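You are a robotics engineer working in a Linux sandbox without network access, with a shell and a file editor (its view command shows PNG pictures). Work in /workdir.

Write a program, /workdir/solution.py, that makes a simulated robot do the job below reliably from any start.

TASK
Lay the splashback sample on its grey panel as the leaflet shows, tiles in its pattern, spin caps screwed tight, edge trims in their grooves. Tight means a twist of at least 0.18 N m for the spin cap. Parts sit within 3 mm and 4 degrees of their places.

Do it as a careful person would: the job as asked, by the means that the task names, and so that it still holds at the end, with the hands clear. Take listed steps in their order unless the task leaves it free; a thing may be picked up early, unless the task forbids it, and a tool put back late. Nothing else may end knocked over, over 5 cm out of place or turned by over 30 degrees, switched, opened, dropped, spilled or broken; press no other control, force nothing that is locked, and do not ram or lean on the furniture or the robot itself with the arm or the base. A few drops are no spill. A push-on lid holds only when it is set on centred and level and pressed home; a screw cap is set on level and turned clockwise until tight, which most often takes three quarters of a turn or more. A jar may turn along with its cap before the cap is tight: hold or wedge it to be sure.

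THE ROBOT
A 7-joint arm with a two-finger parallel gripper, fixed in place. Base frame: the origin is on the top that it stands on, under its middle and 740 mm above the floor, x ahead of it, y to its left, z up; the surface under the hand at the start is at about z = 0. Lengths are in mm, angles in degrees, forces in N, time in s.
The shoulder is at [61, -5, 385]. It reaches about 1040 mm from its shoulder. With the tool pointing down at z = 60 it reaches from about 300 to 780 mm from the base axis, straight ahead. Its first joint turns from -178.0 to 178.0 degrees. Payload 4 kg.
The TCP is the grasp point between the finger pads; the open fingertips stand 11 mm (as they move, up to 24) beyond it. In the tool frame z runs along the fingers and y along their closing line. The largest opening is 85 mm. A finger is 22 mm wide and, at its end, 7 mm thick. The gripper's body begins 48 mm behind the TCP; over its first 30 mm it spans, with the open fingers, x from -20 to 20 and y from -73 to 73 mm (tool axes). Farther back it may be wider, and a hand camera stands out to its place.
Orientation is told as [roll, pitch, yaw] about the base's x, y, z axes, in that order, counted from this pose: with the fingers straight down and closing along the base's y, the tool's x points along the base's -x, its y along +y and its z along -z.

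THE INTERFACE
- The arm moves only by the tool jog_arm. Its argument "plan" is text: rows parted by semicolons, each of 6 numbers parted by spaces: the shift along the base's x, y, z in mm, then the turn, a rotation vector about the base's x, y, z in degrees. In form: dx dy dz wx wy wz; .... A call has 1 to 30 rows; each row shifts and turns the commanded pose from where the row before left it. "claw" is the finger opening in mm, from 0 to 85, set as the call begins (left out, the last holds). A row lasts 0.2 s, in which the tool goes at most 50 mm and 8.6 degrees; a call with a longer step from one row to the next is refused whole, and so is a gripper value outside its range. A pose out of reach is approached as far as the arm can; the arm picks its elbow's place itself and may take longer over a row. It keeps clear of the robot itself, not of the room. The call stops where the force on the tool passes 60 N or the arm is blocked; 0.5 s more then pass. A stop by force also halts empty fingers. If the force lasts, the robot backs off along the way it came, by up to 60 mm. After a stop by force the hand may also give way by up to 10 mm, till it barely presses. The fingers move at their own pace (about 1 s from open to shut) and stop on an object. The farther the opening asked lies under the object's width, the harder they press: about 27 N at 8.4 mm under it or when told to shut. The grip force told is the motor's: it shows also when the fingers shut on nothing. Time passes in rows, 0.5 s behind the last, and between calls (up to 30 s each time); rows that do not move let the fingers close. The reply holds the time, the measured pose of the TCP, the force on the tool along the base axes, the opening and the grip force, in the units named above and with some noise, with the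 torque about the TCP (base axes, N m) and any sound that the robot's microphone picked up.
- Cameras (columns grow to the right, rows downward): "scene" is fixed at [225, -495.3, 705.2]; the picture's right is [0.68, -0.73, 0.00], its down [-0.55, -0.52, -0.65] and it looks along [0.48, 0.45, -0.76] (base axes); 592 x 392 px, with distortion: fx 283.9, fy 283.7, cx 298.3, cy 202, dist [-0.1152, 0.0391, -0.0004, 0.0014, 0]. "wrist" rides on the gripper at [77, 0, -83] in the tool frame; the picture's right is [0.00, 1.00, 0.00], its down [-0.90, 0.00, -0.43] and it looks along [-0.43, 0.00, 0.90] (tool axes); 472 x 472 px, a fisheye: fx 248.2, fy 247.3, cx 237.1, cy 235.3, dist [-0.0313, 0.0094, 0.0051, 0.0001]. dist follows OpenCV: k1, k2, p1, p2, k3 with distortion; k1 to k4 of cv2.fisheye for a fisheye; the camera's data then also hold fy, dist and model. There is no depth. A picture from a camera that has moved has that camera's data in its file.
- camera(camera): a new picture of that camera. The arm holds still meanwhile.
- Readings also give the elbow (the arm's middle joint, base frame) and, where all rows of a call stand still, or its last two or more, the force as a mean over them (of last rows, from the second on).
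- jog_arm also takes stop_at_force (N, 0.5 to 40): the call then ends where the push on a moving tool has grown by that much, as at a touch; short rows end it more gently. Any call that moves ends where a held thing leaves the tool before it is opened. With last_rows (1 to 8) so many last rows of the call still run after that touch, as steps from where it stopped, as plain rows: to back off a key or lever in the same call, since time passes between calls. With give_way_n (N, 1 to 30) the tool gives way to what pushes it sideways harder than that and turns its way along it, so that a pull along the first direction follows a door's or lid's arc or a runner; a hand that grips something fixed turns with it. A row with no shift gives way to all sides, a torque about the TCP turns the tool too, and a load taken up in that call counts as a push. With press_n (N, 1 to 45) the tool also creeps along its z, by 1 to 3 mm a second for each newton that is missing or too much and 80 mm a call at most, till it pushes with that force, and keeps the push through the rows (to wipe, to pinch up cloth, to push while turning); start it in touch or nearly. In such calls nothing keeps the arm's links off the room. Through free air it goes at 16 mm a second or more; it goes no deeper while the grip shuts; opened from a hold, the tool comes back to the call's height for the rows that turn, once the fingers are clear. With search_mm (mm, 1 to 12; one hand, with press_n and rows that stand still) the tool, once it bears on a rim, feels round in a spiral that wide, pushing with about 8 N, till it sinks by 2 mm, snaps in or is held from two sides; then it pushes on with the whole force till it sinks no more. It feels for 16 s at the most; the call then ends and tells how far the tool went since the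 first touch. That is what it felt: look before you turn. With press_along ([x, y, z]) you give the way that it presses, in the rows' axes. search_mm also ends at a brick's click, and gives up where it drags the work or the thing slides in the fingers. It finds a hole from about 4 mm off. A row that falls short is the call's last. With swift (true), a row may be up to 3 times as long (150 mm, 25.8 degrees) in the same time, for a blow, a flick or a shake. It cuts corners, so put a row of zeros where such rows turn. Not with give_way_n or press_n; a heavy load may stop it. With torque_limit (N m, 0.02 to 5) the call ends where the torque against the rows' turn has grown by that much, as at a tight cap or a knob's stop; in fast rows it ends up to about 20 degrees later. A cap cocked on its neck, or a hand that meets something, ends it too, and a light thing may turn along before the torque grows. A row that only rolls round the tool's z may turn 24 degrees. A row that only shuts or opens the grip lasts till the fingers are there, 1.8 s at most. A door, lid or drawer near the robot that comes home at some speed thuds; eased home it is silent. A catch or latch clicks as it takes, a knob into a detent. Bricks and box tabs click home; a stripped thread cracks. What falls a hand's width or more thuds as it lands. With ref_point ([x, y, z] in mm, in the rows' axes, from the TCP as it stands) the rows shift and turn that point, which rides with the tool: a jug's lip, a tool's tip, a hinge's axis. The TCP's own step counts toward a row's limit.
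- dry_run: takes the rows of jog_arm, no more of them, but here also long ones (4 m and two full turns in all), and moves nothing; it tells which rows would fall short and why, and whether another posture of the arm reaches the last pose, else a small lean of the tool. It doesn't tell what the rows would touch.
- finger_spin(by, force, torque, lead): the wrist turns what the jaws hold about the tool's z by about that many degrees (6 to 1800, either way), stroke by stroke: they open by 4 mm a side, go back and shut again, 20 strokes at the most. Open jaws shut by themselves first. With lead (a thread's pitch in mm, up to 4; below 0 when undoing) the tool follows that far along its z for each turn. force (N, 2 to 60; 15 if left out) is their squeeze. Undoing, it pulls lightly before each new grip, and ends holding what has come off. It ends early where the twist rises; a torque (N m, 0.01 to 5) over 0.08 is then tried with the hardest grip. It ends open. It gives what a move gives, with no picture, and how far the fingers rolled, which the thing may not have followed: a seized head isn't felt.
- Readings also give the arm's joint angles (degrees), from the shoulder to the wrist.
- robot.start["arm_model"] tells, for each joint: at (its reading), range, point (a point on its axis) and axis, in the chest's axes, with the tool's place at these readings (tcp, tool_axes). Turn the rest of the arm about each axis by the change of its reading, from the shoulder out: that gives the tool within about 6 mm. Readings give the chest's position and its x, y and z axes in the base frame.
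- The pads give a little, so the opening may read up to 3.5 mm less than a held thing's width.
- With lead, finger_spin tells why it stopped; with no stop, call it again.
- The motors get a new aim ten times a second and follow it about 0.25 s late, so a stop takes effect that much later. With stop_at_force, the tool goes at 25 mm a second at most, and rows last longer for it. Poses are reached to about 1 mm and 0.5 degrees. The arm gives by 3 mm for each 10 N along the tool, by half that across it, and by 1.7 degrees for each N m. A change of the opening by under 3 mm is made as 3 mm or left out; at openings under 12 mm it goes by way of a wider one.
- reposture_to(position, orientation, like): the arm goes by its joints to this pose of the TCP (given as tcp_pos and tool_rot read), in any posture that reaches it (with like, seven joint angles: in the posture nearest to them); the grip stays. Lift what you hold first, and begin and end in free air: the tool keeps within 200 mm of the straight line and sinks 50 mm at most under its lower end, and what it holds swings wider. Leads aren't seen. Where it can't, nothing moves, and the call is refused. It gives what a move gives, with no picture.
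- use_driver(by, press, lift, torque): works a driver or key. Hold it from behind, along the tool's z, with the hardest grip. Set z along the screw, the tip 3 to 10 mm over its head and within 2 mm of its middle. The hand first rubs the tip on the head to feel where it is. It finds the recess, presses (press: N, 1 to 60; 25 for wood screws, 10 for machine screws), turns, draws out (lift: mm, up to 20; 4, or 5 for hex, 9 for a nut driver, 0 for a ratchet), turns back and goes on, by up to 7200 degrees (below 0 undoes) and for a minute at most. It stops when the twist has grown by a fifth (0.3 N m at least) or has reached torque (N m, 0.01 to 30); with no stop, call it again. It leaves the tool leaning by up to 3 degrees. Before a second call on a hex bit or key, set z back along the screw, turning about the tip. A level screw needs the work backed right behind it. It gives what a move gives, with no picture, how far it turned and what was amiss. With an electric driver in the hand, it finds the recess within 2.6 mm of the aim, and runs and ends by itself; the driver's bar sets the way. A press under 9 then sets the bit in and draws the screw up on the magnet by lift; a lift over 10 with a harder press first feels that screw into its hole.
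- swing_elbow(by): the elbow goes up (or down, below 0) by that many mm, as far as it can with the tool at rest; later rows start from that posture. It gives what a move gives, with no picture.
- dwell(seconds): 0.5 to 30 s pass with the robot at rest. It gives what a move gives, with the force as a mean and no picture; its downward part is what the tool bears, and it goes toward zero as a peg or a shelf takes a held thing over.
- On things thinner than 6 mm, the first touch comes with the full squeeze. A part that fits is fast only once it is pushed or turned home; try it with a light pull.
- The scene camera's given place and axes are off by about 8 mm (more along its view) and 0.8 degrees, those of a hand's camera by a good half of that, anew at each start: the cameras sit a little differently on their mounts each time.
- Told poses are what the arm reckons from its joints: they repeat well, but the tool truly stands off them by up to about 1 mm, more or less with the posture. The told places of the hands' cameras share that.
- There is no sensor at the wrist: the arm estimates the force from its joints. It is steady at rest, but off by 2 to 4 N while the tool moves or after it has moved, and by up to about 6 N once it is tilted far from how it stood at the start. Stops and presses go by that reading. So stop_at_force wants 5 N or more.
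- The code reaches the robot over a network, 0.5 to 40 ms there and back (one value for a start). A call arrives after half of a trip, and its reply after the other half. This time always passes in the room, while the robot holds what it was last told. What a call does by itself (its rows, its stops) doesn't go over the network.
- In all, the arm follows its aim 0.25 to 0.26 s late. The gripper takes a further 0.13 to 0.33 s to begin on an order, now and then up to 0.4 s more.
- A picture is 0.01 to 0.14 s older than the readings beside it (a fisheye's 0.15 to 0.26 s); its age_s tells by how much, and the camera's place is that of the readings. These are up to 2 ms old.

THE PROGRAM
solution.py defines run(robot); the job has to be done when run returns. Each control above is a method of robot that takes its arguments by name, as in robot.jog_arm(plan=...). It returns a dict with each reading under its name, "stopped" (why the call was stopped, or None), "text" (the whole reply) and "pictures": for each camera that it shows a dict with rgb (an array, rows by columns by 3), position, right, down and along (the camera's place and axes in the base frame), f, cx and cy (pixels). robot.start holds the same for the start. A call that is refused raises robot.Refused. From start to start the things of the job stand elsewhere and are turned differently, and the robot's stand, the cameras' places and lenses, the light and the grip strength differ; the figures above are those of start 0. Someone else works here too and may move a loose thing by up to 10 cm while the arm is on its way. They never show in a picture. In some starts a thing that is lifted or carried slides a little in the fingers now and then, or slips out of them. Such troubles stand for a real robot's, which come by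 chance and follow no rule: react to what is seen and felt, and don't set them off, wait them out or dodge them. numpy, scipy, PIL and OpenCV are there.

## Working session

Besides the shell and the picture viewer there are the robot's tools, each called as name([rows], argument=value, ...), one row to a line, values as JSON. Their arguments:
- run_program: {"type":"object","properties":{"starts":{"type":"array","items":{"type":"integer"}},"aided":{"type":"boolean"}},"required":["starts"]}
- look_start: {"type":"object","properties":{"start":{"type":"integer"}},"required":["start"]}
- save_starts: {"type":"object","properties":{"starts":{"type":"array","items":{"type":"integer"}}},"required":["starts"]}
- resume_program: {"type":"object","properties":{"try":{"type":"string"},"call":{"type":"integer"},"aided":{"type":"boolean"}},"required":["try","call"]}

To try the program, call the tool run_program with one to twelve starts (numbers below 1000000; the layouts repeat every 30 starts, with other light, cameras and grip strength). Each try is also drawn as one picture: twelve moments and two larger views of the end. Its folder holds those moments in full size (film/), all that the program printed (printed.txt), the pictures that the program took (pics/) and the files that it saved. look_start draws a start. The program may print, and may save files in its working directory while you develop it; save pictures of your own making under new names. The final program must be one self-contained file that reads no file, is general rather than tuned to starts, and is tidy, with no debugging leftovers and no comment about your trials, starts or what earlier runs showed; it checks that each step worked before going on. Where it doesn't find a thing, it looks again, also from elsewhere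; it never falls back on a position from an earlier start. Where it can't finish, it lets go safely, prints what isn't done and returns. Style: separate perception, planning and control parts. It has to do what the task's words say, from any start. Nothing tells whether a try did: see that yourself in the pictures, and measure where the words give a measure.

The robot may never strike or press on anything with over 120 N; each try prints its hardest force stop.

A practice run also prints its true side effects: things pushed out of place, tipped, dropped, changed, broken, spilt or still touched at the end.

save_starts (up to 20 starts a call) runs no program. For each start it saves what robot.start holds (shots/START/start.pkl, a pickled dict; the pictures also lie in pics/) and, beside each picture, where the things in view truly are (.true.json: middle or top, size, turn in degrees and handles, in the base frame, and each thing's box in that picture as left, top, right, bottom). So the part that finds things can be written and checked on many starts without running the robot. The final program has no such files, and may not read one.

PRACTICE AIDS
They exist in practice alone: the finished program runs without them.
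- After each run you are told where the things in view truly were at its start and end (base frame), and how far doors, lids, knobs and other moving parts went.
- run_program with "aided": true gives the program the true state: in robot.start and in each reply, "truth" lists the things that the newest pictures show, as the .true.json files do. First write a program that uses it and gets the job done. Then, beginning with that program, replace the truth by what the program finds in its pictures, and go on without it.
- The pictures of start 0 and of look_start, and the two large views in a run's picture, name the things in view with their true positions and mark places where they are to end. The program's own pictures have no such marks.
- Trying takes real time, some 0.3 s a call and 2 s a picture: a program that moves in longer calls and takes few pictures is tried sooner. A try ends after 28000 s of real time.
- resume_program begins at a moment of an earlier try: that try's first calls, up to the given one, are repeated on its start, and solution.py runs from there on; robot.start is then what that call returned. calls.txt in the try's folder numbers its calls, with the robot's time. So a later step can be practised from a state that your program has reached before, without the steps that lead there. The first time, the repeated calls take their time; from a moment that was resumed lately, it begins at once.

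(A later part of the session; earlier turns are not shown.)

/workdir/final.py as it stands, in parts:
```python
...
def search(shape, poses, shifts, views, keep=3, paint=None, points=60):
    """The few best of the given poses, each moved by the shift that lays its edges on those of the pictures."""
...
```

```bash
cd /workdir && cat src/n_plan.py; cat tp2.py; cat a27.py
```

```text
PICK_RISE, EASY, REGRASP = 50.0, 9.0, 4.0       # the last two are costs: of a plain transfer, and of putting a part down on the way
UPRIGHT, ON_END = [np.eye(3)], [turn(Y, 90), turn(Y, -90)]
TIPPED = [turn(axis, tip) for axis in (X, Y) for tip in (-55, -28, 28, 55)]     # a tile that is let go so falls flat on its back


def from_plate(points):
    """The level distance of points from the robot's foot plate."""
    return ROBOT_STAND[0].moved(pose(-Z * 86)).grown((0, 0, 500)).distance(points)


class Planner:
    """Chooses how to take a part so that it can also be set down where it has to go."""

    def __init__(self, router):
        self.router, self.kinematics, self.room = router, router.kinematics, router.room
        self.shoves = []        # for each shove that has been made: where the part lay, and the direction

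    def plausible(self, tools):
        """A quick test of tool poses: the wrist is within reach and well above the table, and the jaws are not on edge."""
        wrist = tools[:, :3, 3] - self.kinematics.hand * tools[:, :3, 2]
        reach = np.linalg.norm(wrist - self.kinematics.shoulder, axis=1)
        return (wrist[:, 2] > 150) & (tools[:, 2, 2] < -0.1) & (np.abs(tools[:, 2, 1]) < 0.55) \
            & (reach > 225) & (reach < self.kinematics.upper + self.kinematics.fore)

    def reach(self, tools, ways, near):
        """For each tool pose the cost of getting there from the end of its way, and the posture at that end."""
        cost, postures, usable = np.full(len(tools), np.inf), np.zeros((len(tools), 7)), self.plausible(tools)
        if usable.any():
            ends = tools.copy()
            ends[:, :3, 3] += ways
            (low, low_strain), (high, high_strain) = (self.kinematics.postures(T[usable]) for T in (tools, ends))
            travel = np.abs(high - np.broadcast_to(near, postures.shape)[usable, None]) @ JOINT_COST
            total = np.maximum(low_strain, high_strain) + travel + (np.abs(high - low).max(2) / 25) ** 3
            pick = np.arange(len(total)), total.argmin(1)
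            links = self.kinematics.links(np.r_[low[pick], high[pick]])
            room = np.min([box.distance(links).min(1) for box in self.room.furniture()], 0).reshape(2, -1).min(0)
            cost[usable], postures[usable] = np.where(room > ARM_RADIUS + 20, total[pick], np.inf), high[pick]
        return cost, postures

    @staticmethod
    def ways(tools, rise, tall=False):
        """The hand comes down in the plane of its pads. To a part that stands on end, and near the foot plate, it comes along its fingers."""
        ways, along = Z - tools[:, :3, 1] * tools[:, 2, 1, None], tall | (from_plate(tools[:, :3, 3]) < 65)
        return np.where(along[:, None], -tools[:, :3, 2] * 70, ways * rise / np.maximum(ways[:, 2:], 0.5))

    def stop(self, part, width, tool, way, posture, extras, least):
        """The stop with the widest opening, by one of the extras, that leaves the hand room, and its cost; None if there is no room."""
        obstacles = self.room.obstacles(part)
        for extra in extras if clearance(apply(tool, hand_points(85, 8.0)) + way, obstacles, 5) > 4 else ():
            opening = min(85, round(width + extra))
            points = apply(tool, np.r_[hand_points(opening, 5.0), hand_points(round(width), 8.0)])
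            tips = points[:, 2] < max(tool[2, 3] + 5, points[:, 2].min() + 1)
            room = min(clearance(np.concatenate([points[tips] + way * share for share in (0, 0.25, 0.5)]), obstacles, 5),
                       *(clearance(points[~tips] + shift, obstacles, 9) - 4 for shift in (0, Z * 12, way / 2, way)))
            if room >= least:
                return Stop(tool, way, posture, opening), (5 - room) / 5 + (extras[0] - extra) / 12
        return None, np.inf

    def picks(self, part, T, near, grasps=None):
        """The ways to take the part from the pose T, as (cost, grasp, stop)."""
        points, above = apply(T, part.shape.points), [box for other in self.room.loose() if other is not part for box in other.boxes()]
        if clearance(np.concatenate([points + Z * rise for rise in (8, 30, PICK_RISE)]), above) < -2:
            return []
        grasps = grasps or grasps_of(part.shape)
        tools = T @ np.array([grasp.H for grasp in grasps])
        ways = self.ways(tools, PICK_RISE, part.shape.stands_tall(T))
        costs, postures = self.reach(tools, ways, near)
        found = []
        for n in np.flatnonzero(np.isfinite(costs)):
            if clearance(np.concatenate([points + ways[n] * share + Z * 10 for share in (0, 0.5, 1)]), ROBOT_STAND, 1) < 1:
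                continue
            stop, tightness = self.stop(part, grasps[n].width, tools[n], ways[n], postures[n], (22, 12, 7, 4), 1.0)
            tried = sum(np.all(np.less(apart(grasps[n].H, other.H), (10, 15))) for other in part.tried)
            found += [(costs[n] + lean_of(tools[n]) / 20 + tightness + grasps[n].cost + 1.5 * tried, grasps[n], stop)] if stop else []
        return found

    def transfers(self, part, picks, goal, count=1):
        """The cheapest few transfers to different targets of the goal that begin with one of the picks."""
        picks = [pick for pick in picks if pick[1].exact or not goal.slot]
        if not picks or not len(goal.targets):
            return []
        tools = np.concatenate([goal.tools(goal.targets, grasp) for _, grasp, _ in picks])
        which, where = np.divmod(np.arange(len(tools)), len(goal.targets))
        drop = tools[:, 2, 3] - np.concatenate([goal.targets @ grasp.H for _, grasp, _ in picks])[:, 2, 3]
        costs = np.array([cost for cost, _, _ in picks])[which] + goal.costs[where] + drop / 3 + lean_of(tools) / (10 if goal.slot else 20)
        likely = [n for n in np.argsort(costs + 1e3 * ~self.plausible(tools))[:1500]]
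        tools, which, where = tools[likely], which[likely], where[likely]
        ways = self.ways(tools, goal.rise, np.array([part.shape.stands_tall(T) for T in goal.targets])[where])
        extra, postures = self.reach(tools, ways, np.array([stop.posture for _, _, stop in picks])[which])
        costs, best = costs[likely] + extra, {}
        for n in np.argsort(costs)[:min(200, np.isfinite(costs).sum())]:
            if sum(other.cost <= costs[n] for other in best.values()) >= count:
                break
            if where[n] not in best or costs[n] < best[where[n]].cost:
                _, grasp, pick = picks[which[n]]
                place, tightness = self.stop(part, grasp.width, tools[n], ways[n], postures[n], (10, 6) if goal.slot else (16, 8), 0.2)
                if place and (where[n] not in best or costs[n] + tightness < best[where[n]].cost):
                    best[where[n]] = Transfer(part, grasp, pick, place, goal, goal.targets[where[n]], costs[n] + tightness)
        return sorted(best.values(), key=lambda transfer: transfer.cost)[:count]

    def parking(self, part, turns):
        """A goal of free level places at a handy distance, with the part turned in one of the given ways."""
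        heights, shape, targets = self.room.heights(part), part.shape, []
        spots = apply(self.room.leaflet, lattice(range(-450, 451, 25), range(-375, -24, 25), [0]))
        handy, count = (570, 7) if shape.stands_tall(pose(R=turns[0])) else (480, 4)
        costs = np.abs(np.hypot(*spots[:, :2].T) - handy) / 80 + np.linalg.norm(spots - part.middle, axis=1) / 500
        for R, yaw in itertools.product(turns, range(0, 360, 30)):
            heading, chosen = flat_pose(0, 0, 0, yaw + yaw_of(self.room.leaflet)), []
            for margin in (40, 20):
                under = heights(spots[:, None] + Box(heading, (np.ptp(shape.points @ R.T, axis=0) / 2 + margin) * (1, 1, 0)).surface(9.0))
                level = (np.ptp(under, axis=1) < 0.5) & (under[:, 0] <= TRAY_TOP)
                for n in np.flatnonzero(level)[np.argsort(costs[level])]:
                    if len(chosen) < count and all(np.linalg.norm(spots[n] - spots[m]) > 70 for m in chosen):
                        chosen.append(n)
                        targets.append((shape.resting(heading[:3, :3] @ R, *spots[n, :2], under[n, 0]), costs[n] + (40 - margin) / 20))
        return Goal(targets, PICK_RISE)

    def unloading(self, part, grasp, here):
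        """A goal at which a part can be put down as it is held: in one of the usual ways, or else so that it sinks as little as can be."""
        hanging = [turn(Y, lean) @ TOOL_DOWN @ grasp.H[:3, :3].T for lean in range(-70, 71, 10)]
        hanging.sort(key=lambda R: (R @ part.shape.middle)[2] - np.min(part.shape.points @ R[2]) - 20 * R[2, 2])
        usual = [ON_END, UPRIGHT] if part.shape.ends else [UPRIGHT, TIPPED] if part.shape is TILE else [UPRIGHT]
        goals = (self.parking(part, turns) for turns in usual + [[R] for R in hanging])
        return next((goal for goal in goals if self.transfers(part, [(0, grasp, here)], goal)), None)

    def retaking(self, part, targets, near):
        """For each pose of a part that is not upright, a rough cost of taking it so that it can be turned upright."""
        grasps = grasp_family([pose(Z * TRIM_HEIGHT)], 12, [(0, 7, 0)], (-20, 20)) if part.shape.ends else grasps_of(part.shape)
        holds = np.array([grasp.H for grasp in grasps if grasp.cost < 0.6 and grasp.H[2, 2] < -0.55])
        tools = (targets[:, None] @ holds).reshape(-1, 4, 4)
        ways = self.ways(tools, PICK_RISE, any(map(part.shape.stands_tall, targets[:1])))
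        return self.reach(tools, ways, near)[0].reshape(-1, len(holds)).min(1, initial=50)

    def direct(self, part, T, goal, near):
        exact = [grasp for grasp in grasps_of(part.shape) if grasp.exact]
        return next(iter(self.transfers(part, self.picks(part, T, near, exact), goal)), None)

    def next_transfer(self, part, goal, near):
        """The transfer that brings the part to the goal or, if that is awkward, to where it can be taken better; None if there is none."""
        best, is_trim = self.direct(part, part.T, goal, near), bool(part.shape.ends)
        if best and best.cost < EASY:
            return best
        picks, places = self.picks(part, part.T, near), self.parking(part, ON_END if is_trim else UPRIGHT)
        if is_trim:
            places.costs += self.retaking(part, places.targets, near)
        for step in self.transfers(part, picks, places, 6 if is_trim else 2):
            then = self.direct(part, step.target, goal, step.place.posture)
            cost = REGRASP * (1 + 2 * is_trim) + 0.3 * step.cost + then.cost if then else np.inf
            if cost < (best.cost if best else np.inf):
                best = step._replace(cost=cost)
        if not best and part.shape is CAP and part.T[2, 2] < -0.5:      # upside down: a quarter turn comes first
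            best = next(iter(self.transfers(part, picks, self.parking(part, ON_END))), None)
        return best

    def aside(self, part, near):
        """A transfer that just brings the part into the open, a tile face up if it can; None if there is none."""
        picks, as_it_lies = self.picks(part, part.T, near), ([part.shape.resting_turn(part.T)], [part.T[:3, :3]])
        for turns in (UPRIGHT, TIPPED, ON_END) * (part.shape is TILE) + as_it_lies:
            places = self.parking(part, turns)
            if part.shape in (POST, CAP) and abs(turns[0][2, 2]) < 0.5:
                places.costs += self.retaking(part, places.targets, near)
            for step in self.transfers(part, picks, places):
                return step
        return None

    def directions(self, part, step):
        """The level directions in which the part has not yet been shoved from where it lies, those toward a handy distance first.

        None of them leads toward the robot's foot plate from near by.
        """
        directions = [turn(Z, yaw_of(part.T) + heading) @ X for heading in range(0, 360, step)]
        tried = [direction for middle, direction in self.shoves if np.linalg.norm(middle - part.middle) < 8]
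        directions = [direction for direction in directions if all(direction @ other < 0.95 for other in tried)
                      and from_plate(part.middle + np.outer((20, 50, 110), direction)).min() > min(from_plate(part.middle) + 3, 45)]
        return sorted(directions, key=lambda direction: abs(np.hypot(*(part.middle + direction * 40)[:2]) - 480))

    def drag(self, tile, near):
        """The next stretch by which the shut fingertips drag a tile toward where it can be taken; None if there is none."""
        heights, distances, runs = self.room.heights(tile), np.arange(5, 301, 5), []
        footprint = apply(tile.T, lattice(np.linspace(-47, 47, 13), np.linspace(-22, 22, 7), [TILE_HEIGHT / 2]))
        under = heights(footprint)
        step = under[under < tile.boxes()[0].high[2] - 3].max(initial=0) + 1       # a tile that leans on an edge can slide up on to it
        for direction in self.directions(tile, 30):
            way = heights(footprint + distances[:, None, None] * direction)
            free = np.argmax(np.r_[np.sum(way > step, 1) > np.sum(under > step), True])
            runs += [(distances[n], direction, way[n].max()) for n in range(2, free)
                     if (n % 5 == 4 or n == free - 1) and np.mean(way[n] == way[n].max()) > 0.8]
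        spots = [tile.middle + tile.T[:3, 0] * along + Z * TILE_HEIGHT / 2 / max(abs(tile.T[2, 2]), 0.5) for along in (0, -34, 34)]
        best, most = None, 0
        top = tile.T[:3, 2] * np.sign(tile.T[2, 2])     # downhill the fingertips tend to slide off, so that comes last
        for distance, direction, level in sorted(runs, key=lambda run: (run[1] @ top > 0.07, run[0])):
            there = TILE.resting(TILE.resting_turn(tile.T), *(tile.middle + direction * distance)[:2], level)
            count, shift = len(self.picks(tile, there, near, grasps_of(TILE)[::3])), direction * min(distance, 105)
            stop = count > most and next(filter(None, (self.push(tile, spot, -Z, 10, near, shift) for spot in spots)), None)
            best, most = (Shove(tile, stop, -Z * 14, shift), count) if stop else (best, most)
            if most > 4:
                break
        return best

    def shove(self, part, near, least):
        """A push from the side with the shut fingertips, after which there are so many ways to take the part; None if there is none."""
        points, obstacles = apply(part.T, part.shape.points), self.room.obstacles(part)
        room = min(clearance(points + Z * 2.5, obstacles), 1) - 0.7
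        directions = self.directions(part, 30 if part.shape in (POST, CAP) else 90)
        for distance, direction in itertools.product((20, 40, 70, 110, 160, 220) if least else (35,), directions):
            if any(clearance(points + Z * 2.5 + direction * step, obstacles) < room for step in range(4, distance + 1, 4)) \
                    or least and len(self.picks(part, shifted(part.T, direction * distance), near)) < least:
                continue
            in_line, distance = points[np.abs((points - part.middle) @ np.cross(Z, direction)) < 9], min(distance, 110)
            for height in np.arange(in_line[:, 2].min() + 2.5, in_line[:, 2].max() - 2, 2):
                back = np.min((in_line[in_line[:, 2] > height] - part.middle) @ direction)
                stop = self.push(part, np.r_[(part.middle + direction * back)[:2], height], direction, 5, near, direction * distance)
                if stop:
                    return Shove(part, stop, direction * (5 + distance), 0 * Z)
        return None

    def freeing(self, parts, near):
        """A step that makes room round one of the parts: it or a neighbour is carried off, or else shoved; None if there is none."""
        points = np.concatenate([apply(part.T, part.shape.points) for part in parts])
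        gaps = {other: clearance(points + Z * 100, [box.moved(pose(Z * 100)) for box in other.boxes()]) for other in self.room.loose()}
        close = sorted((other for other in gaps if other not in parts and gaps[other] < 16), key=gaps.get)
        steps = itertools.chain((self.aside(part, near) for part in parts + close),
                                (self.drag(part, near) for part in parts + close if part.shape is TILE),
                                (self.shove(part, near, least) for least in (9, 0) for part in parts + close))
        return next(filter(None, steps), None)

    def next_step(self, slot, near):
        """The next transfer or shove toward filling the slot; None if there is none. What lies loose on the panel is seen to first."""
        room, goal = self.room, slot.goal(self.room.panel)
        for part in filter(room.on_panel, room.loose()):
            step = (part.kind == slot.kind and self.next_transfer(part, goal, near)) or self.aside(part, near)
            if step or clearance(apply(room.panel @ slot.local, slot.shape.points), part.boxes()) < 0:
                return step or self.freeing([part], near)
        parts = room.loose(slot.kind)
        easiest = min(filter(None, (self.direct(part, part.T, goal, near) for part in parts)), key=lambda plan: plan.cost, default=None)
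        steps = (self.next_transfer(part, goal, near) for part in ([easiest.part] if easiest else parts))
        return next(filter(None, steps), None) or (self.freeing(parts, near) if parts else None)

    def strokes(self, cap, near):
        """How to turn a cap that will sit at the pose `cap`: the stop at which each stroke begins, and the stroke's angle."""
        options = list(itertools.product(grasp_family([pose(Z * CAP_HEIGHT)], 27.3, [(0, 13, 0)], (0, -8, 8, -16, 16, -24, 24, -32, 32, -40, 40)),
                                         range(0, 180, 15), (120, 90, 60)))
        tools = np.array([[cap @ flat_pose(0, 0, 0, yaw - sweep * share) @ grasp.H for share in (0, 0, 0.33, 0.67, 1)] for grasp, yaw, sweep in options])
        tools[:, 0, 2, 3] += PICK_RISE
        q, strain = (a.reshape(tools.shape[:2] + a.shape[1:]) for a in self.kinematics.postures(tools))
        jumps = np.abs(np.diff(q, axis=1)) / (25, 25, 25, 25, 35, 25, 65)
        total = strain.max(1) + np.sum(jumps.max(3) ** 3, 1) + np.abs(q[:, 0] - near) @ JOINT_COST
        costs = total.min(1) + lean_of(tools[:, 1]) / 5 + np.array([(120 - sweep) / 40 for _, _, sweep in options])
        for n in np.argsort(costs)[:np.isfinite(costs).sum()]:
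            posture, on_post = q[n, 0, total[n].argmin()], [part for part in self.room.parts if np.hypot(*(part.T - cap)[:2, 3]) < 6]
            stops = [self.stop(on_post, 27.3, tool, Z * PICK_RISE, posture, (10,), 2.0)[0] for tool in tools[n, 1:]]
            if all(stops):
                return stops[0], options[n][2]
        return None, 0

    def push(self, part, point, direction, run_up, near, onward=0 * Z):
        """The stop from which the shut fingertips, moved by run_up along the direction, just reach the point; None if there is none.

        From there they must also have room to go on by the shift `onward`.
        """
        heading, options = yaw_of(part.T) if direction[2] else np.degrees(np.arctan2(direction[1], direction[0])), []
        for yaw, ahead, aside in itertools.product((0, 90, 180, 270), (0, -15, -30, 15, 30), (0, -15, 15, -30, 30, -45, 45)):
            R = turn(Z, heading) @ turn(Y, -ahead) @ turn(X, aside) @ turn(Z, yaw) @ TOOL_DOWN
            points = hand_points(0, 2.0) @ R.T
            points = points[points[:, 2] < points[:, 2].min() + TILE_HEIGHT - 2.5]
            front = points[points @ direction > np.max(points @ direction) - 0.3].mean(0)
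            options.append(pose(point - direction * run_up - np.r_[front[:2], points[:, 2].min()], R))
        tools = np.array(options)
        ways = self.ways(tools, PICK_RISE)
        costs, postures = self.reach(tools, ways, near)
        costs += lean_of(tools) / 8
        for n in np.argsort(costs)[:np.isfinite(costs).sum()]:
            stop, _ = self.stop(None, 0, tools[n], ways[n], postures[n], (0,), 1.0)
            shares = np.linspace(0, 1, int(np.ceil(np.linalg.norm(onward) / 15)) + 1)
            ends = np.array([shifted(tools[n], direction * run_up + onward * share) for share in shares])
            if stop and np.isfinite(self.kinematics.postures(ends)[1].min(1)).all() \
                    and all(self.stop(part, 0, end, stop.way, stop.posture, (0,), 0.0)[0] for end in ends):
                return stop
        return None
from tc import *
src=open('tp.py').read(); exec(src[src.index('PAT='):src.index("if __name__")])
for s in (map(int,sys.argv[2:]) if sys.argv[2:] else sorted(C)):
    r,views=case(s)
    for n,p in enumerate(r.parts):
        if p.shape.ends: study(p,views('trim%d'%n),r)
    simulate(s,r,False,sys.argv[1]); sys.stdout.flush()
from dev import *
def silhouette(T,view):
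    ring=np.array([turn(Z,a)@X for a in range(0,360,15)])
    def fill(p): return cv2.fillConvexPoly(np.zeros(view.clear.shape,np.uint8),cv2.convexHull(np.round(view.project(apply(T,p))*8).astype(np.int32)),1,shift=3)
    hull=fill(np.r_[ring*13.6,ring*13.6+Z*CAP_HEIGHT]); body=hull*(1-fill(ring*8.4)*fill(ring*8.4+Z*CAP_HEIGHT))*view.clear
    return hull,body
for c in pickle.load(open('capsights.pkl','rb')):
    o=Optics(); o.mount,o.grey=c['mount'],c['grey']; view=mkview(c['l'],o); grasp=c['H']
    axes, believed = np.kron(np.eye(2), view.tool[:3, :3].T), view.tool @ inverse(grasp)
    kept = fit(CAP, believed, [view], axes, (3, 2, 1.5), np.array([1.5, 3, 5 , 8, 4, 6]))
    pads = view.tool @ pose(Z * 15)
    poses = [pads @ pose(R=turn(Y, a)) @ inverse(pads) @ believed for a in range(-42, 43, 3)]
    shifts = lattice(np.arange(-14, 15, 2), [0], np.arange(-4, 15, 2)) @ axes[:3, :3]
    guesses = [believed] + search(CAP, poses, shifts, [view], 3, 'red')
    slid = best_fit(CAP, guesses, [view], free=axes, stiffness=np.array([0.05, 2, 0.05, 5, 0.1, 5]))
    (h0,b0),(h1,b1),(h2,b2)=[silhouette(T,view) for T in (believed,kept[0],slid[0])]; red=view.paints['red']*cv2.dilate(h0|h1|h2,np.ones((15,15)))
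    iou=[np.sum(b*red)/np.sum(np.maximum(b,red)) for b in (b0,b1,b2)]
    d1,d2=apart(kept[0],believed),apart(slid[0],believed); take=slid[1]>1.15*kept[1]+0.03
    if take or iou[1]<0.75 or d1[0]>2.5: print(c['name'],c['i'],'kept %.2f (%.1f mm %.0f) slid %.2f (%.1f mm %.0f) iou %.2f %.2f %.2f'%(kept[1],*d1,slid[1],*d2,*iou),'TAKE'*take)
```

```bash
cd /workdir && cat > lint.py <<'EOF'
import ast, sys, builtins, collections, symtable, re
src = open(sys.argv[1]).read(); tree = ast.parse(src)
loads = collections.Counter(n.id for n in ast.walk(tree) if isinstance(n, ast.Name) and isinstance(n.ctx, ast.Load))
attrs = collections.Counter(n.attr for n in ast.walk(tree) if isinstance(n, ast.Attribute) and isinstance(n.ctx, ast.Load))
st = symtable.symtable(src, "f", "exec")
glob_ = {s.get_name() for s in st.get_symbols() if s.is_assigned() or s.is_imported() or s.is_namespace()}
for g in sorted(glob_):
    if not loads[g] and g != "run": print("unused global", g)
def walk(t):
    for s in t.get_symbols():
        if s.is_global() and s.is_referenced() and s.get_name() not in glob_ and not hasattr(builtins, s.get_name()): print("UNDEFINED", t.get_name(), s.get_name())
    for c in t.get_children(): walk(c)
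walk(st)
for c in ast.walk(tree):
    if isinstance(c, ast.ClassDef):
        for f in c.body:
            if isinstance(f, ast.FunctionDef) and not f.name.startswith("__") and not attrs[f.name]: print("unused method", c.name, f.name)
    if isinstance(c, ast.Attribute) and isinstance(c.ctx, ast.Store) and not attrs[c.attr]: print("unused attribute", c.attr, c.lineno)
    if isinstance(c, ast.FunctionDef):
        names = [n for n in ast.walk(c) if isinstance(n, ast.Name)]
        used = {n.id for n in names if isinstance(n.ctx, ast.Load)}
        for n in {n.id for n in names if isinstance(n.ctx, ast.Store)} - used - {"_"}: print("unused local", c.name, n, c.lineno)
        for a in c.args.args:
            if a.arg not in used and a.arg != "self": print("unused arg", c.name, a.arg, c.lineno)
print("longest line", max(map(len, src.splitlines())), "over 150:", sum(len(l) > 150 for l in src.splitlines()))
for i, l in enumerate(src.splitlines(), 1):
    if re.search(r"print\(|open\(|pickle|truth|\bstart \d|\brun \d|TODO|debug", l): print(i, l.strip()[:140])
EOF
python3 lint.py final.py; wc -c final.py; grep -n "#" final.py | cut -c1-190
```

```text
longest line 165 over 150: 5
2377 print(f"{slot.name if slot else 'last look'}: {trouble}")
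2387 print(f"letting go: {trouble}")
2389 print("Not done: " + ", ".join(undone) + "." if undone else "The sample is laid.")
2397 print(f"Giving up: {trouble}.")
133766 final.py
17:# ======================================================================== geometry
159:CAMERA, CAMERA_AXIS = np.array([77.0, 0.0, -83.0]), np.array([-0.43, 0.0, 0.90])     # the hand's camera, in the tool frame
194:        self.beyond = np.zeros((0, 3))      # points just off its ends, where its colour must stop
195:        self.ends = self.ridge = None       # of a trim, shapes with just the edges at its ends, and those of a tongue on its top
196:        self.ups = np.r_[np.eye(3), -np.eye(3)]     # the directions that may point up when it rests on a level floor
268:# The panel's frame lies in its top face: x along it, y from the worktop edge to the leaflet.
269:# A part's frame lies in the middle of its underside, with z up and x along its length.
275:BISCUIT = 3.0                       # a tile's sides are bare up to this height
276:UPSET = pose(Z * (TRIM_HEIGHT + TONGUE), turn(X, 180))      # leaves a trim's bar in place, with the tongue on its other side
277:END_FOR_END = pose(Z * CAP_HEIGHT, turn(Y, 180))            # leaves a cap in place, the other way up
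278:SHEET = pose(R=turn(X, 60))         # the leaflet's face, from the middle of its foot
363:    for x, y in racks:      # two rails, and between them the level at which a trim's tongue hangs
372:# ====================================================================== perception
375:          "blue": (-0.33, 0.33), "green": (-0.45, -0.16), "red": (0.70, -0.30)}     # chroma against the grey panel
376:BARE = (0.09, -0.11)                                                                # that of a tile's back
384:GAMMA = 2.2         # the lens blurs the light itself, so edges are placed without bias only in grey levels to this power
551:SURE = 0.30        # the score from which a fit counts as the thing
682:PRINTED_CHROMA = np.array([[-0.30, 0.30], [-0.40, -0.17], [0.05, -0.13]])     # against the paper
705:ROBOT_STAND = [Box.span((-90, 123), (-131, 217), (69, 103)), Box.span((-85, 115), (-85, 85), (103, 330)),      # foot plate, first joint
706:               Box.span((-101, -9), (124, 216), (103, 112)), Box.span((-90, -20), (137, 207), (112, 900)),     # mast
707:               *(Box(flat_pose(0, 0, 35, yaw), (111, 46, 35)) for yaw in (0, 45, 90, 135))]                    # round foot
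711:BENCH = Box.span((-565, 620), (-600, 195), (-50, 80))      # these four in the leaflet's frame
724:        self.tried = []         # the grasps that have been tried on it as it lies
725:        self.studied = False    # whether it has been looked at from all sides since it was last touched
726:        self.doubtful = bool(self.shape.ends)       # what looks like a trim from afar may be the other one, or none
750:        self.phantoms = []              # what looked like a part, though the fingers or a closer look found nothing there
751:        self.dropped = []               # of each kind the part that has last been lost from sight, the latest first
752:        self.unexplored = 275.0         # below this height there may be things that are not known yet
831:            part.T = part.T @ END_FOR_END       # a cap's ends look alike, so it is taken to point as it did
891:    if shape.ends and abs(T[2, 2]) > 0.9:       # on edge, it looks much the same either way up
894:    glare = 0.3 * (shape is TILE and but is not None)      # a known tile may look white in places
920:    if shape is CAP and 10 < tilt_of(T) < 170:      # it has no front: its y is taken to be level
1059:    if score < 0.5 and part.shape in (POST, CAP):       # it may have been tipped
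1151:    MAST = np.array([-55.0, 172.0])        # the upright pole on the robot's own foot plate
1157:        self.shunned = []       # postures that the arm has failed to get to
1217:        mast = self.from_mast(q) * (q[:, 0] < 120)      # the arm cannot get past it
1316:Grasp = collections.namedtuple("Grasp", "H width cost exact")       # H is the tool's pose in the part's frame
1317:Stop = collections.namedtuple("Stop", "tool way posture opening")   # `way` leads from the tool's pose to that of the posture
1319:Shove = collections.namedtuple("Shove", "part stop way shift")      # the fingertips go along `way`, and then drag the part by `shift`
1422:        # A trim is sighted from beside its groove. A cap is in when it rests on its thread.
1427:        self.tries = along if "trim" in kind else around         # offsets in the place's axes
1488:PICK_RISE, EASY, REGRASP = 50.0, 9.0, 4.0       # the last two are costs: of a plain transfer, and of putting a part down on the way
1490:TIPPED = [turn(axis, tip) for axis in (X, Y) for tip in (-55, -28, 28, 55)]     # a tile that is let go so falls flat on its back
1503:        self.shoves = []        # for each shove that has been made: where the part lay, and the direction
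1638:        if not best and part.shape is CAP and part.T[2, 2] < -0.5:      # upside down: a quarter turn comes first
1669:        step = under[under < tile.boxes()[0].high[2] - 3].max(initial=0) + 1       # a tile that leans on an edge can slide up on to it
1677:        top = tile.T[:3, 2] * np.sign(tile.T[2, 2])     # downhill the fingertips tend to slide off, so that comes last
1769:# ========================================================================= control
1910:# ========================================================================= the job
1914:THREAD, CAP_WIDTH, TWIST = 3.0, 27.3, 0.35      # the cap's pitch and width, and the torque in N m at which its last strokes end
1915:PATIENCE = 25                                   # steps for one place
1925:    # ---- getting to know the bench
2023:    # ---- taking and putting down
2055:        if arm.gap < plan.grasp.width - 2.5:        # held by some edge: that will do to bring it into the open
2142:    # ---- fitting parts into the sample
2301:    # ---- the job, step by step
```

```bash
cd /workdir && cat src/f_room.py
```

```text
KIT = {"blue": (TILE, "blue", 3), "green": (TILE, "green", 3), "cream": (TILE, "cream", 3), "cap": (CAP, "red", 4),
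       "long trim": (LONG_TRIM, "grey", 1), "short trim": (SHORT_TRIM, "grey", 2), "post": (POST, "grey", 4)}
ROBOT_STAND = [Box.span((-90, 123), (-131, 217), (69, 103)), Box.span((-85, 115), (-85, 85), (103, 330)),      # foot plate, first joint
               Box.span((-101, -9), (124, 216), (103, 112)), Box.span((-90, -20), (137, 207), (112, 900)),     # mast
               *(Box(flat_pose(0, 0, 35, yaw), (111, 46, 35)) for yaw in (0, 45, 90, 135))]                    # round foot
LEAFLET_SHEET = Box.span((-218, 218), (0, 310), (-25, 1)).moved(SHEET)
FURNITURE = [LEAFLET_SHEET, Box.span((-218, 218), (60, 240), (0, 105)), Box.span((-260, 420), (215, 800), (0, 450))]
BEHIND_ROBOT = Box.span((-1500, 1500), (-1500, -680), (0, 1500))
BENCH = Box.span((-565, 620), (-600, 195), (-50, 80))      # these four in the leaflet's frame


def paint_of(kind, T):
    """The paint that a part at the pose T shows from above."""
    return "bare" if KIT[kind][0] is TILE and T[2, 2] < -0.35 else KIT[kind][1]


class Part:
    """A part of the kit and where it is. `slot` is the place in the sample that it fills, if it does."""

    def __init__(self, kind, T, score):
        self.kind, self.T, self.score, self.slot = kind, T, score, None
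        self.tried = []         # the grasps that have been tried on it as it lies
        self.studied = False    # whether it has been looked at from all sides since it was last touched
        self.doubtful = bool(self.shape.ends)       # what looks like a trim from afar may be the other one, or none

    @property
    def shape(self):
        return KIT[self.kind][0]

    @property
    def paint(self):
        return paint_of(self.kind, self.T)

    @property
    def middle(self):
        return apply(self.T, self.shape.middle)

    def boxes(self):
        return [box.moved(self.T) for box in self.shape.boxes]


class Room:
    """What is known of the things around the robot."""

    def __init__(self):
        self.panel = self.leaflet = None
        self.trays, self.parts = [], []
        self.phantoms = []              # what looked like a part, though the fingers or a closer look found nothing there
        self.dropped = []               # of each kind the part that has last been lost from sight, the latest first
        self.unexplored = 275.0         # below this height there may be things that are not known yet

    def move_panel(self, T):
        T = shifted(T, Z * (PANEL_TOP - T[2, 3]))
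        for part in self.parts:
            if part.slot:
                part.T = T @ inverse(self.panel) @ part.T
        self.panel = T

    def sample(self):
        """The shape of the panel with the tiles that are laid on it."""
        shape, placed = Shape("sample", PANEL.boxes), [part for part in self.parts if part.slot]
        shape.hiders = [box.moved(part.slot.local) for part in placed for box in part.shape.hiders or part.shape.boxes[:1]]
        shape.step, shape.edges, shape.rounded = 8.0, PANEL.edges, PANEL.rounded
        for x, y in (part.slot.local[:2, 3] for part in placed if part.shape is TILE):
            shape.rectangle((x - 49.55, x + 49.55), (y - 24.55, y + 24.55), TILE_HEIGHT, plain=True)
        return shape

    def furniture(self):
        return [] if self.leaflet is None else [box.moved(self.leaflet) for box in FURNITURE]

    def tall_things(self):
        return self.furniture() + [box for box in self.part_boxes() if box.high[2] > 120]

    def floors(self):
        things = self.trays + ([] if self.panel is None else [(PANEL, self.panel)])
        return [box.moved(T) for shape, T in things for box in shape.boxes]

    def part_boxes(self, but=None):
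        """The boxes of all parts but one, or but those of a list."""
        return [box for part in self.parts if part not in (but if isinstance(but, list) else [but]) for box in part.boxes()]

    def loose(self, kind=None):
        return [part for part in self.parts if not part.slot and kind in (None, part.kind)]

    def heights(self, but):
        """A function that gives, for points, the height of the highest thing at that place."""
        image = np.zeros((1000, 1000), np.float32)
        for box in sorted(ROBOT_STAND + self.furniture() + self.floors() + self.part_boxes(but), key=lambda box: box.high[2]):
            cv2.fillConvexPoly(image, cv2.convexHull(np.round(box.corners()[:, :2] / 2 + 500).astype(np.int32)), float(box.high[2]))
        return lambda points: sample(image, np.round(points[..., :2] / 2 + 500))

    def obstacles(self, but=None):
        unknown = [] if self.leaflet is None else [BEHIND_ROBOT.moved(self.leaflet)]
        if self.unexplored:
            unknown.append(Box.span((-2000, 2000), (-2000, 2000), (0, self.unexplored)))
        return ROBOT_STAND + self.furniture() + self.floors() + self.part_boxes(but) + unknown

    def levels(self, point, reach):
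        """The heights of what a thing near the point may rest on."""
        tiles = [box for part in self.parts if part.shape is TILE and tilt_of(part.T) < 2 for box in part.boxes() if box.high[2] < point[2] + 2]
        boxes = [box for box in self.floors() + tiles if box.distance(np.r_[point[:2], box.T[2, 3]]) < reach]
        covered = any(box.grown((-reach, -reach, 1)).distance(np.r_[point[:2], box.high[2]]) < 0 for box in boxes)
        sunk = np.linalg.norm(np.array(POCKETS + SHORT_GROOVES + [LONG_GROOVE]) - apply(inverse(self.panel), point)[:2], axis=1).min() < 8
        return sorted({round(box.high[2]) for box in boxes} | (set() if covered else {0}) | ({PANEL_TOP - POCKET_DEPTH} if sunk else set()))

    def on_panel(self, part):
        return np.all(np.abs(apply(inverse(self.panel) @ part.T, part.shape.points))[:, :2] < PANEL.boxes[0].half[:2], 1).any()

    def missing(self, kind):
        return KIT[kind][2] - sum(part.kind == kind for part in self.parts)

    def forget(self, part):
        self.parts = [other for other in self.parts if other is not part]
        self.dropped = [part] + [other for other in self.dropped if other.kind != part.kind]

    def add(self, part, views):
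        """Take in a part. If the kit is complete already, it must be a known one that has been moved here from near by."""
        def distance(other):
            return np.linalg.norm(other.middle - part.middle)

        if any(other.kind == part.kind and other.boxes()[0].distance(part.middle) < 12 for other in self.phantoms):
            return False
        if self.missing(part.kind) <= 0:
            stale = [other for other in self.loose(part.kind) if distance(other) < 130 and not any(self.in_sight(other, view) for view in views)]
            if part.score < 0.42 or not stale:
                return False
            self.parts.remove(min(stale, key=distance))
        if any(other.shape is part.shape is CAP and distance(other) < 110 and other.T[:3, 2] @ part.T[:3, 2] < -0.3 for other in self.dropped):
            part.T = part.T @ END_FOR_END       # a cap's ends look alike, so it is taken to point as it did
        self.parts.append(part)
        return True

    def in_sight(self, part, view):
        """Whether the picture shows most of the part, from near by and from above."""
        points, eye = part.shape.skin(part.T), view.pose[:3, 3]
        if part.shape.stands_tall(part.T):
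            return np.mean(view.shows(apply(part.T, part.shape.points))) > 0.3 and np.linalg.norm(eye - part.middle) < 300
        hidden = np.any([box.hides(points, eye) for box in self.hiders(part.middle, part)], 0)
        return np.mean(view.shows(points) & ~hidden) > 0.5 and unit(eye - part.middle)[2] > 0.5

    def hiders(self, point, but=None, reach=60):
        near = [box for box in self.part_boxes(but) if box.distance(point) < reach]
        return near + ROBOT_STAND[:1] + self.furniture()[:1]


def attitudes(shape, heading):
    """The ways in which a part may be turned: first the usual ones, then the rare ones."""
    def turned(headings, tips, rolls=(0,)):
        return [turn(Z, a) @ turn(X, b) @ turn(Z, c) for a in headings for b in tips for c in rolls]

    if shape is TILE:
        return turned(heading + np.arange(0, 180, 6), [0]), \
            turned(heading + np.arange(0, 180, 10), (-15, 15)) + turned(heading + np.arange(0, 180, 10), (-12, 12), [90])
    if shape is POST:
        return turned(range(0, 90, 10), [0]), \
            turned(range(0, 360, 12), (99, 85)) + turned(range(0, 360, 20), (25, 60), (0, 30, 60))
    if shape is CAP:
        return turned([0], [0]), turned(range(0, 180, 12), [90]) + turned(range(0, 360, 30), (25, 60))
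    return turned(heading + np.arange(-3, 3.1, 1), (0, 90, -90)), turned(heading + np.arange(-6, 6.1, 1.5), (180, 45, -45, 135, -135))


def fallen(heading, face_down):
    """All the ways in which a tile may come to lie after a fall, as one list."""
    tips = [(0, 0)] + list(itertools.product(range(0, 360, 45), (10, 22, 35, 48, 62, 78)))
    return [[turn(Z, heading + yaw) @ turn(turn(Z, axis) @ X, tip) @ turn(X, 180 * face_down) for yaw in range(0, 180, 9) for axis, tip in tips]]


def seen_through(shape, T, views, room):
    """The share of the panel's marks that show although a thing at the pose T would hide them."""
    found, count = 0.0, 10
    for view in views:
        relative = inverse(view.pose) @ room.panel
        marks = Matches(view, PANEL, relative, 1.5)
        hidden = shape.boxes[0].moved(T).grown(-1).hides(apply(room.panel, marks.points), view.pose[:3, 3])
        found, count = found + np.sum(marks.weight * hidden * (np.abs(marks.errors(relative)) < 0.8)), count + hidden.sum()
    return found / count


def judge(kind, T, views, room, but=None, free=ANY_WAY, reaches=(5, 3, 2, 1.5), stiffness=0.02):
    """Fit a part of that kind near the pose T; returns its pose and a score from its edges and its colour."""
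    shape, paint = KIT[kind][0], paint_of(kind, T)
    point = apply(T, shape.middle)
    T, score = fit(shape, T, views, free, reaches, stiffness, room.hiders(point, but, 60 + np.ptp(shape.points[:, 0]) / 2))
    colour = np.mean(sorted(painted(shape, T, np.zeros((1, 3)), [view], paint)[0] for view in views)[-2:])
    panel = PANEL.boxes[0].moved(shifted(room.panel, -Z * POCKET_DEPTH * (paint == "grey")))
    sunk = -min(clearance(apply(T, np.r_[shape.points, [shape.middle]]), room.part_boxes(but) + room.furniture() + [panel]), 0)
    if shape.ends:
        score *= np.clip(1.5 - 2.5 * seen_through(shape, T, views, room), 0, 1)
    if shape.ends and abs(T[2, 2]) > 0.9:       # on edge, it looks much the same either way up
        tongue_up = fit(shape.ridge, T if T[2, 2] > 0 else T @ UPSET, views, SLIDING, (2, 1.5), 20)[1] > 0.22
        score *= 1 if tongue_up == (T[2, 2] < 0) else 0.65
    glare = 0.3 * (shape is TILE and but is not None)      # a known tile may look white in places
    return T, score * np.clip(colour / 0.8 + glare, 0, 1) * np.clip(1.6 - sunk / 4, 0, 1)


def supported(shape, T, room, but):
    """Whether a thing at the pose T touches other things on all sides of its middle, without sinking into them."""
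    points, middle = apply(T, shape.points), apply(T, shape.middle)
    gaps = np.min([points[:, 2]] + [box.distance(points) for box in room.floors() + room.hiders(middle, but, 160)], 0)
    around = (points[gaps < 2.5] - middle) @ np.array([turn(Z, a) @ X for a in range(0, 360, 30)]).T
    return gaps.min() > -2.5 and around.max(0, initial=-99).min() > -3


def settle(kind, T, score, views, room, but=None, others=()):
    """Parts mostly lie flat on a known level. That is tried near the pose T and near the others, and taken unless T is clearly better."""
    shape, fits = KIT[kind][0], []
    for start in (start for start in (T, *others) if shape.slope(start) < (25 if shape.ends else 9)):
        middle = apply(start, shape.middle)
        for guess in (shape.resting(shape.resting_turn(start), *middle[:2], level) for level in room.levels(middle, 12)):
            if abs(apply(guess, shape.middle)[2] - middle[2]) < 8:
                flat, flat_score = judge(kind, guess, views, room, but, RISING, (4, 2, 1.5), np.array([0.02, 0.02, 6, 0.02]))
                rise = flat[2, 3] - guess[2, 3]
                fits.append((shifted(flat, -Z * rise), flat_score * np.clip(1.4 - abs(rise) / 4, 0, 1)))
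    flat, flat_score = max(fits, key=lambda result: result[1], default=(T, 0))
    leans = shape.slope(T) > 9 or abs(T[2, 0]) > 0.02 if shape.ends else shape.slope(T) > 3
    if flat_score > (0.85 if leans and supported(shape, T, room, but) else 0.7) * score:
        T, score = flat, max(score, flat_score)
    if shape is CAP and 10 < tilt_of(T) < 170:      # it has no front: its y is taken to be level
        side = unit(np.cross(Z, T[:3, 2]))
        T = pose(T[:3, 3], np.c_[np.cross(side, T[:3, 2]), side, T[:3, 2]])
    return T, score


def identify(kind, paint, points, views, room, any_way):
    """The best pose of a part of that kind that makes a patch of the paint, given as points, and its score."""
    shape = KIT[kind][0]
    middle, heading, (length, _) = main_axis(points)
    views, size = facing(views, middle, 3), np.ptp(shape.points[:, 0])
    along, across = (max(12, abs(size - length) / 2 + 8) if size > 50 else 12), (21 if shape is TILE else 12)
    levels = np.array(room.levels(middle + Z * 20 * any_way, size / 2 + 8), float)
    shifts = lattice(np.arange(-along, along + 1, 3), np.arange(-across, across + 1, 3 if shape is TILE else 2), levels) @ turn(Z, heading).T
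    best = (None, 0.0)
    for turns in fallen(heading, paint == "bare") if any_way else attitudes(shape, heading):
        if views and best[1] < 0.5:
            guesses = search(shape, [shape.resting(R, *middle[:2], 0) for R in turns], shifts, views[:2], 16 if any_way else 5, paint)
            best = max([best] + [judge(kind, T, views, room) for T in guesses], key=lambda result: result[1])
    return settle(kind, *best, views, room) if best[1] else best


def patches(view, paint, room):
    """The patches of a paint that lie on the bench, each as points on the table's plane."""
    mask = view.paints[paint]
    if paint == "grey":
        outline = view.project(PANEL.boxes[0].moved(room.panel).grown(2).outline(10))
        on_panel = cv2.fillConvexPoly(np.zeros(mask.shape, np.uint8), cv2.convexHull(np.round(outline).astype(np.int32)), 1)
        green = view.rgb[..., 1].astype(np.uint8)
        mask = mask * ((on_panel == 0) | (green > 1.13 * cv2.medianBlur(green, 61)))
    eye, found = view.pose[:3, 3], []
    for pixels in blobs(cv2.morphologyEx(mask, cv2.MORPH_OPEN, np.ones((4, 4), np.uint8)), 40):
        points = view.ground(pixels[::len(pixels) // 400 + 1], 0.0)
        hidden = np.any([box.grown(4).hides(points, eye) for box in ROBOT_STAND + room.furniture()], 0)
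        keep = ~hidden & (BENCH.moved(room.leaflet).distance(points) < 0) & (unit(eye - points)[:, 2] > 0.55)
        if keep.mean() > 0.3:
            cut = sample(cv2.erode(view.clear, np.ones((7, 7)), borderValue=0), pixels).min() < 1 or not keep.all()
            found.append((cut, np.linalg.norm(points.mean(0) - eye), points[keep], len(pixels) / len(points), eye))
    return found


def discover(views, room, paint, kinds, any_way=False):
    """Add to the room those parts of the kinds that show the paint in the pictures and are not known yet.

    With `any_way` a tile is sought that has fallen, and may lie on top of others.
    """
    failed = []
    for *_, points, pixels_each, eye in sorted((p for view in views for p in patches(view, paint, room)), key=lambda p: p[:2]):
        while not any_way or (room.missing(kinds[0]) > 0 and len(failed) < 4):
            known = [box for part in room.parts if not any_way or part.paint == paint for box in part.boxes()]
            near = [box.grown(4) for box in known if box.distance(points).min() < 70]
            points = points[~np.any([box.hides(points, eye) for box in near] + [np.zeros(len(points))], 0)]
            area = len(points) * pixels_each * (np.linalg.norm(points.mean(0) - eye) / 248) ** 2 if len(points) > 8 else 0
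            if area < (1200 if KIT[kinds[0]][0] is TILE else 220):
                break
            floor = room.levels(points.mean(0), 1)[-1]
            raised = eye + (points - eye) * (1 - (floor + 16) / eye[2])
            middle, _, (length, _) = main_axis(raised)
            if sum(np.linalg.norm(middle - other) < 15 for other in failed) > 1:
                break
            fits = [(kind, *identify(kind, paint, raised, views, room, any_way)) for kind in kinds
                    if paint != "grey" or (length > 70) != (kind == "post") or 55 < length < 110]
            kind, T, score = max(fits, key=lambda result: result[2], default=(None, None, 0))
            if score < SURE * (1.5 if any_way else 1) or not room.add(Part(kind, T, score), views):
                failed.append(middle)
                break


def paint_share(part, views, room):
    """The largest share of the part's place that shows its colour in a picture; 0 where that colour may be something else's."""
    if part.paint == "grey" and (room.on_panel(part) or part.shape.stands_tall(part.T)):
        return 0.0
    return max(painted(part.shape, part.T, np.zeros((1, 3)), [view], part.paint)[0] for view in views)


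def on_level(shape, T, views, room):
    """The pose of a trim near T on the level that its ends show, for its long edges hardly tell. In doubt it has sunk into a groove."""
    def merit(guess):
        return np.mean([fit(shape.ends, guess, [view], SLIDING, (3, 2, 1.5), np.array([0.3, 0.3, 30]))[1] for view in views[1::2]]) - 0.008 * guess[2, 3]

    rises = np.array(room.levels(apply(T, shape.middle), 12)) - apply(T, shape.points)[:, 2].min()
    best = max((shifted(T, Z * rise) for rise in rises[np.abs(rises) < 8]), key=merit, default=T)
    return fit(shape, best, views, SLIDING, (3, 2, 1.5))[0] if apart(best, T)[0] > 2 else T


def study(trim, views, room):
    """Work out anew how a trim lies, and which one it is, from pictures of its ends and sides in turn; returns False if it is not there."""
    heading, sections, results = yaw_of(trim.T), [], []
    across = lattice([0], np.arange(-18, 19, 1.5), np.arange(0, max(27, trim.middle[2] + 9), 3)) @ turn(Z, heading).T
    for roll in range(0, 360, 45):
        poses = [trim.shape.resting(turn(Z, heading + d) @ turn(X, roll), *trim.middle[:2], 0) for d in (-1.4, -0.7, 0, 0.7, 1.4)]
        sections.append(fit(trim.shape, search(trim.shape, poses, across, views, 1, "grey")[0], views)[0])
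    open_to = [part for part in room.parts if part is trim or part.doubtful]
    for kind in ("long trim", "short trim") if trim.doubtful else [trim.kind]:
        if kind == trim.kind or room.missing(kind) + sum(part.kind == kind for part in open_to) > 0:
            shape, along = KIT[kind][0], np.arange(-115, 116) if trim.doubtful else np.arange(-40, 41)
            guesses = [search(shape.ends, [T], np.outer(along, T[:3, 0]), views, 1, "grey")[0] for T in sections]
            fits = sorted((judge(kind, T, views, room, open_to) for T in guesses), key=lambda result: -result[1])
            T, score = settle(kind, *fits[0], views, room, open_to, [fits[0][0] @ UPSET] + [T for T, _ in fits[1:4]])
            results.append((score * (0.3 + max(painted(shape, T, np.zeros((1, 3)), views, "grey", 1.0)[0], 0)), score, kind, T))
    _, score, kind, T = max(results, key=lambda result: result[0])
    if score < 1.2 * SURE:
        return False
    trim.kind, trim.score, trim.doubtful = kind, score, False
    trim.T = on_level(trim.shape, T, views, room) if trim.shape.slope(T) < 1 else T
    for other in open_to:
        if other is not trim and clearance(apply(other.T, other.shape.points) + Z * 50, [trim.boxes()[0].moved(pose(Z * 50))]) < -2:
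            room.forget(other)
    return True


def in_groove(slot, views, room, trim=None):
    """Whether pictures from above show a trim in that place. An empty groove has long edges too, but no such ends."""
    place = room.panel @ slot.local
    T, score = fit(slot.shape, place, views, SLIDING, (3, 2, 1.5), np.array([0.1, 0.1, 0.5]), room.hiders(apply(place, slot.shape.middle), trim, 200))
    return score > 0.62 and slot.holds(T, room.panel) and fit(slot.shape.ends, place, views, SLIDING, (2, 1.5), np.array([0.3, 0.3, 30]))[1] > 0.33


def track_trim(trim, views, room):
    """A trim mirrors its surroundings, so from a few pictures only a level shift is believed; of one on end, only a shift across the view."""
    if trim.shape.stands_tall(trim.T):
        across = unit(np.cross(Z, trim.middle - views[0].pose[:3, 3]))
        T, score = fit(trim.shape, trim.T, views, np.r_[across, 0, 0, 0][None], stiffness=0.3)
    else:
        T, score = judge(trim.kind, trim.T, views, room, trim, SLIDING, stiffness=np.array([0.1, 0.1, 0.5]))
    trim.T = T if score >= SURE and apart(T, trim.T)[0] < 5 else trim.T
    trim.studied &= score >= 0.8 * SURE
    return score >= 0.8 * SURE or paint_share(trim, views, room) > 0.5


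def track(part, views, room, also=()):
    """Bring a part's pose up to date, looking near it and near the poses `also`; returns False if the pictures show that it is no longer there."""
    seen = [view for view in facing(views, part.middle, 4) if room.in_sight(part, view)][:3]
    if not seen:
        return True
    if part.shape.ends:
        return track_trim(part, seen, room)
    near = [part.T, *also] + search(part.shape, [part.T], lattice(np.arange(-7.5, 8, 1.5), np.arange(-7.5, 8, 1.5), [0]), seen, 1, part.paint)
    T, score = max((judge(part.kind, guess, seen, room, part) for guess in near), key=lambda result: result[1])
    if score < 0.5 and part.shape in (POST, CAP):       # it may have been tipped
        tipped = [part.T @ pose(R=turn(Z, heading) @ turn(X, tip) @ turn(Z, -heading)) for heading in range(0, 360, 45) for tip in (9, 18)]
        guesses = search(part.shape, tipped, lattice(range(-6, 7, 2), range(-6, 7, 2), (0, 2, 4, 6)), seen, 3)
        T, score = max([(T, score)] + [judge(part.kind, guess, seen, room, part) for guess in guesses], key=lambda result: result[1])
    T, score = settle(part.kind, T, score, seen, room, part, near)
    if score >= SURE and (len(seen) > 1 or score > 1.5 * fit(part.shape, part.T, seen, SLIDING, (1.5,), 50)[1]):
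        part.T, part.score = T, score
        return True
    return fit(part.shape, part.T, seen, SLIDING, (2, 1.5))[1] >= 0.8 * SURE or paint_share(part, seen, room) > 0.8


def review(views, room):
    """Bring the loose parts up to date with new pictures: forget those that are gone, add those that have come."""
    for part in room.loose():
        if not track(part, views, room):
            room.forget(part)
    for paint in ("blue", "green", "red", "cream", "grey"):
        discover(views, room, paint, [kind for kind in KIT if KIT[kind][1] == paint])
    for kind in [part.kind for part in room.dropped if part.shape is TILE]:
        discover(views, room, kind, [kind], True)
        discover(views, room, "bare", [kind], True)
    room.dropped = [part for part in room.dropped if room.missing(part.kind) > 0]


def relocate(shape, T, views, hiders=()):
    """The pose of a tray or the panel, and the score. If it is not clearly where it was, it is sought a hand's width around."""
    kept = fit(shape, T, views, SLIDING, (6, 3, 2), hiders=hiders)
    if kept[1] > 0.48:
        return kept
    poses = [T @ flat_pose(0, 0, 0, yaw) for yaw in np.arange(-36, 37, 1.5)]
    guesses = search(shape, poses, lattice(range(-120, 121, 4), range(-120, 121, 4), [0]), views, 4, points=100)
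    moved = best_fit(shape, guesses, views, free=SLIDING, reaches=(6, 3, 2), hiders=hiders)
    return moved if moved[1] > max(1.3 * kept[1], 0.4) else kept


def track_panel(views, room, hiders=()):
    """The panel's pose as the pictures show it, and the score."""
    hiders = list(hiders) + [box for part in room.loose() if room.on_panel(part) for box in part.boxes()]
    rough, score = relocate(room.sample(), room.panel, views, hiders)
    placed = [box.moved(rough @ inverse(room.panel)) for part in room.parts if part.slot for box in part.boxes()]
    return fit(PANEL, rough, views, RISING, (2, 1.5), np.array([0.5, 0.5, 3, 2]), hiders + placed)[0], score


def track_trays(views, room, point):
    """Bring the pose of the tray under the point up to date, if there is one."""
    for n, (shape, T) in enumerate(room.trays):
        if shape.boxes[0].moved(T).distance(point) < 30:
            hiders = ROBOT_STAND + room.furniture()
            T, score = relocate(shape, T, views, hiders)
            room.trays[n] = (shape, T) if score > SURE else room.trays[n]


def red_overlaps(caps, view):
    """For each of some poses of a cap, how well its outline agrees with the red in the picture."""
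    def filled(T, radius, heights):
        rims = view.project(apply(T, [turn(Z, angle) @ X * radius + Z * z for angle in range(0, 360, 15) for z in heights]))
        return cv2.fillConvexPoly(np.zeros_like(view.clear), cv2.convexHull(np.round(rims).astype(np.int32)), 1)

    bodies = [filled(T, 13.6, (0, CAP_HEIGHT)) * (1 - filled(T, 8.4, [0]) * filled(T, 8.4, [CAP_HEIGHT])) * view.clear for T in caps]
    red = view.paints["red"] * cv2.dilate(np.max(bodies, 0), np.ones((15, 15)))
    return np.array([np.sum(body * red) / (np.sum(np.maximum(body, red)) + 1) for body in bodies])


def in_hand(part, grasp, view):
    """The grasp as the picture shows it, and its score. Between the pads a part can only slide and swivel.

    One picture hardly tells how deep and how level a grey part sits; of these only a clear swivel is believed.
    """
    axes, believed, grey = np.kron(np.eye(2), view.tool[:3, :3].T), view.tool @ inverse(grasp), part.paint == "grey"
    kept = fit(part.shape, believed, [view], axes, (3, 2, 1.5), np.array([1.5, 3, 5 + 55 * grey, 8, 4 + 56 * grey, 6]))
    pads = view.tool @ pose(Z * 15)
    poses = [pads @ pose(R=turn(Y, a)) @ inverse(pads) @ believed for a in range(-42, 43, 3)]
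    shifts = lattice(np.arange(-14, 15, 2), [0], np.arange(-4, 15, 2)) @ axes[:3, :3]
    guesses = [believed] + search(part.shape, poses, shifts, [view], 3, part.paint)
    slid = best_fit(part.shape, guesses, [view], free=axes, stiffness=np.array([0.05, 2, 0.05, 5, 0.1, 5]))
    clear = apart(slid[0], believed)[1] > 10 and slid[1] > max(1.3 * kept[1], 0.4) if grey else slid[1] > 1.15 * kept[1] + 0.03
    if clear and part.shape is CAP:
        clear = np.diff(red_overlaps([kept[0], slid[0]], view))[0] > -0.04
    T, score = slid if clear else kept
    return inverse(T) @ view.tool, score


def on_tongue(part, grasp, view, panel):
    """The grasp of a trim that stands with its tongue on the panel, whose pose is taken from the same picture."""
    held = view.tool @ inverse(grasp)
    level = part.shape.resting(turn(Z, yaw_of(held)), *apply(held, part.shape.middle)[:2], panel[2, 3])
    T, _ = fit(part.shape, level, [view], SLIDING, (3, 2, 1.5), np.array([0.5, 0.5, 3]))
    return inverse(shifted(T, Z * (PANEL_TOP - panel[2, 3]))) @ view.tool
```

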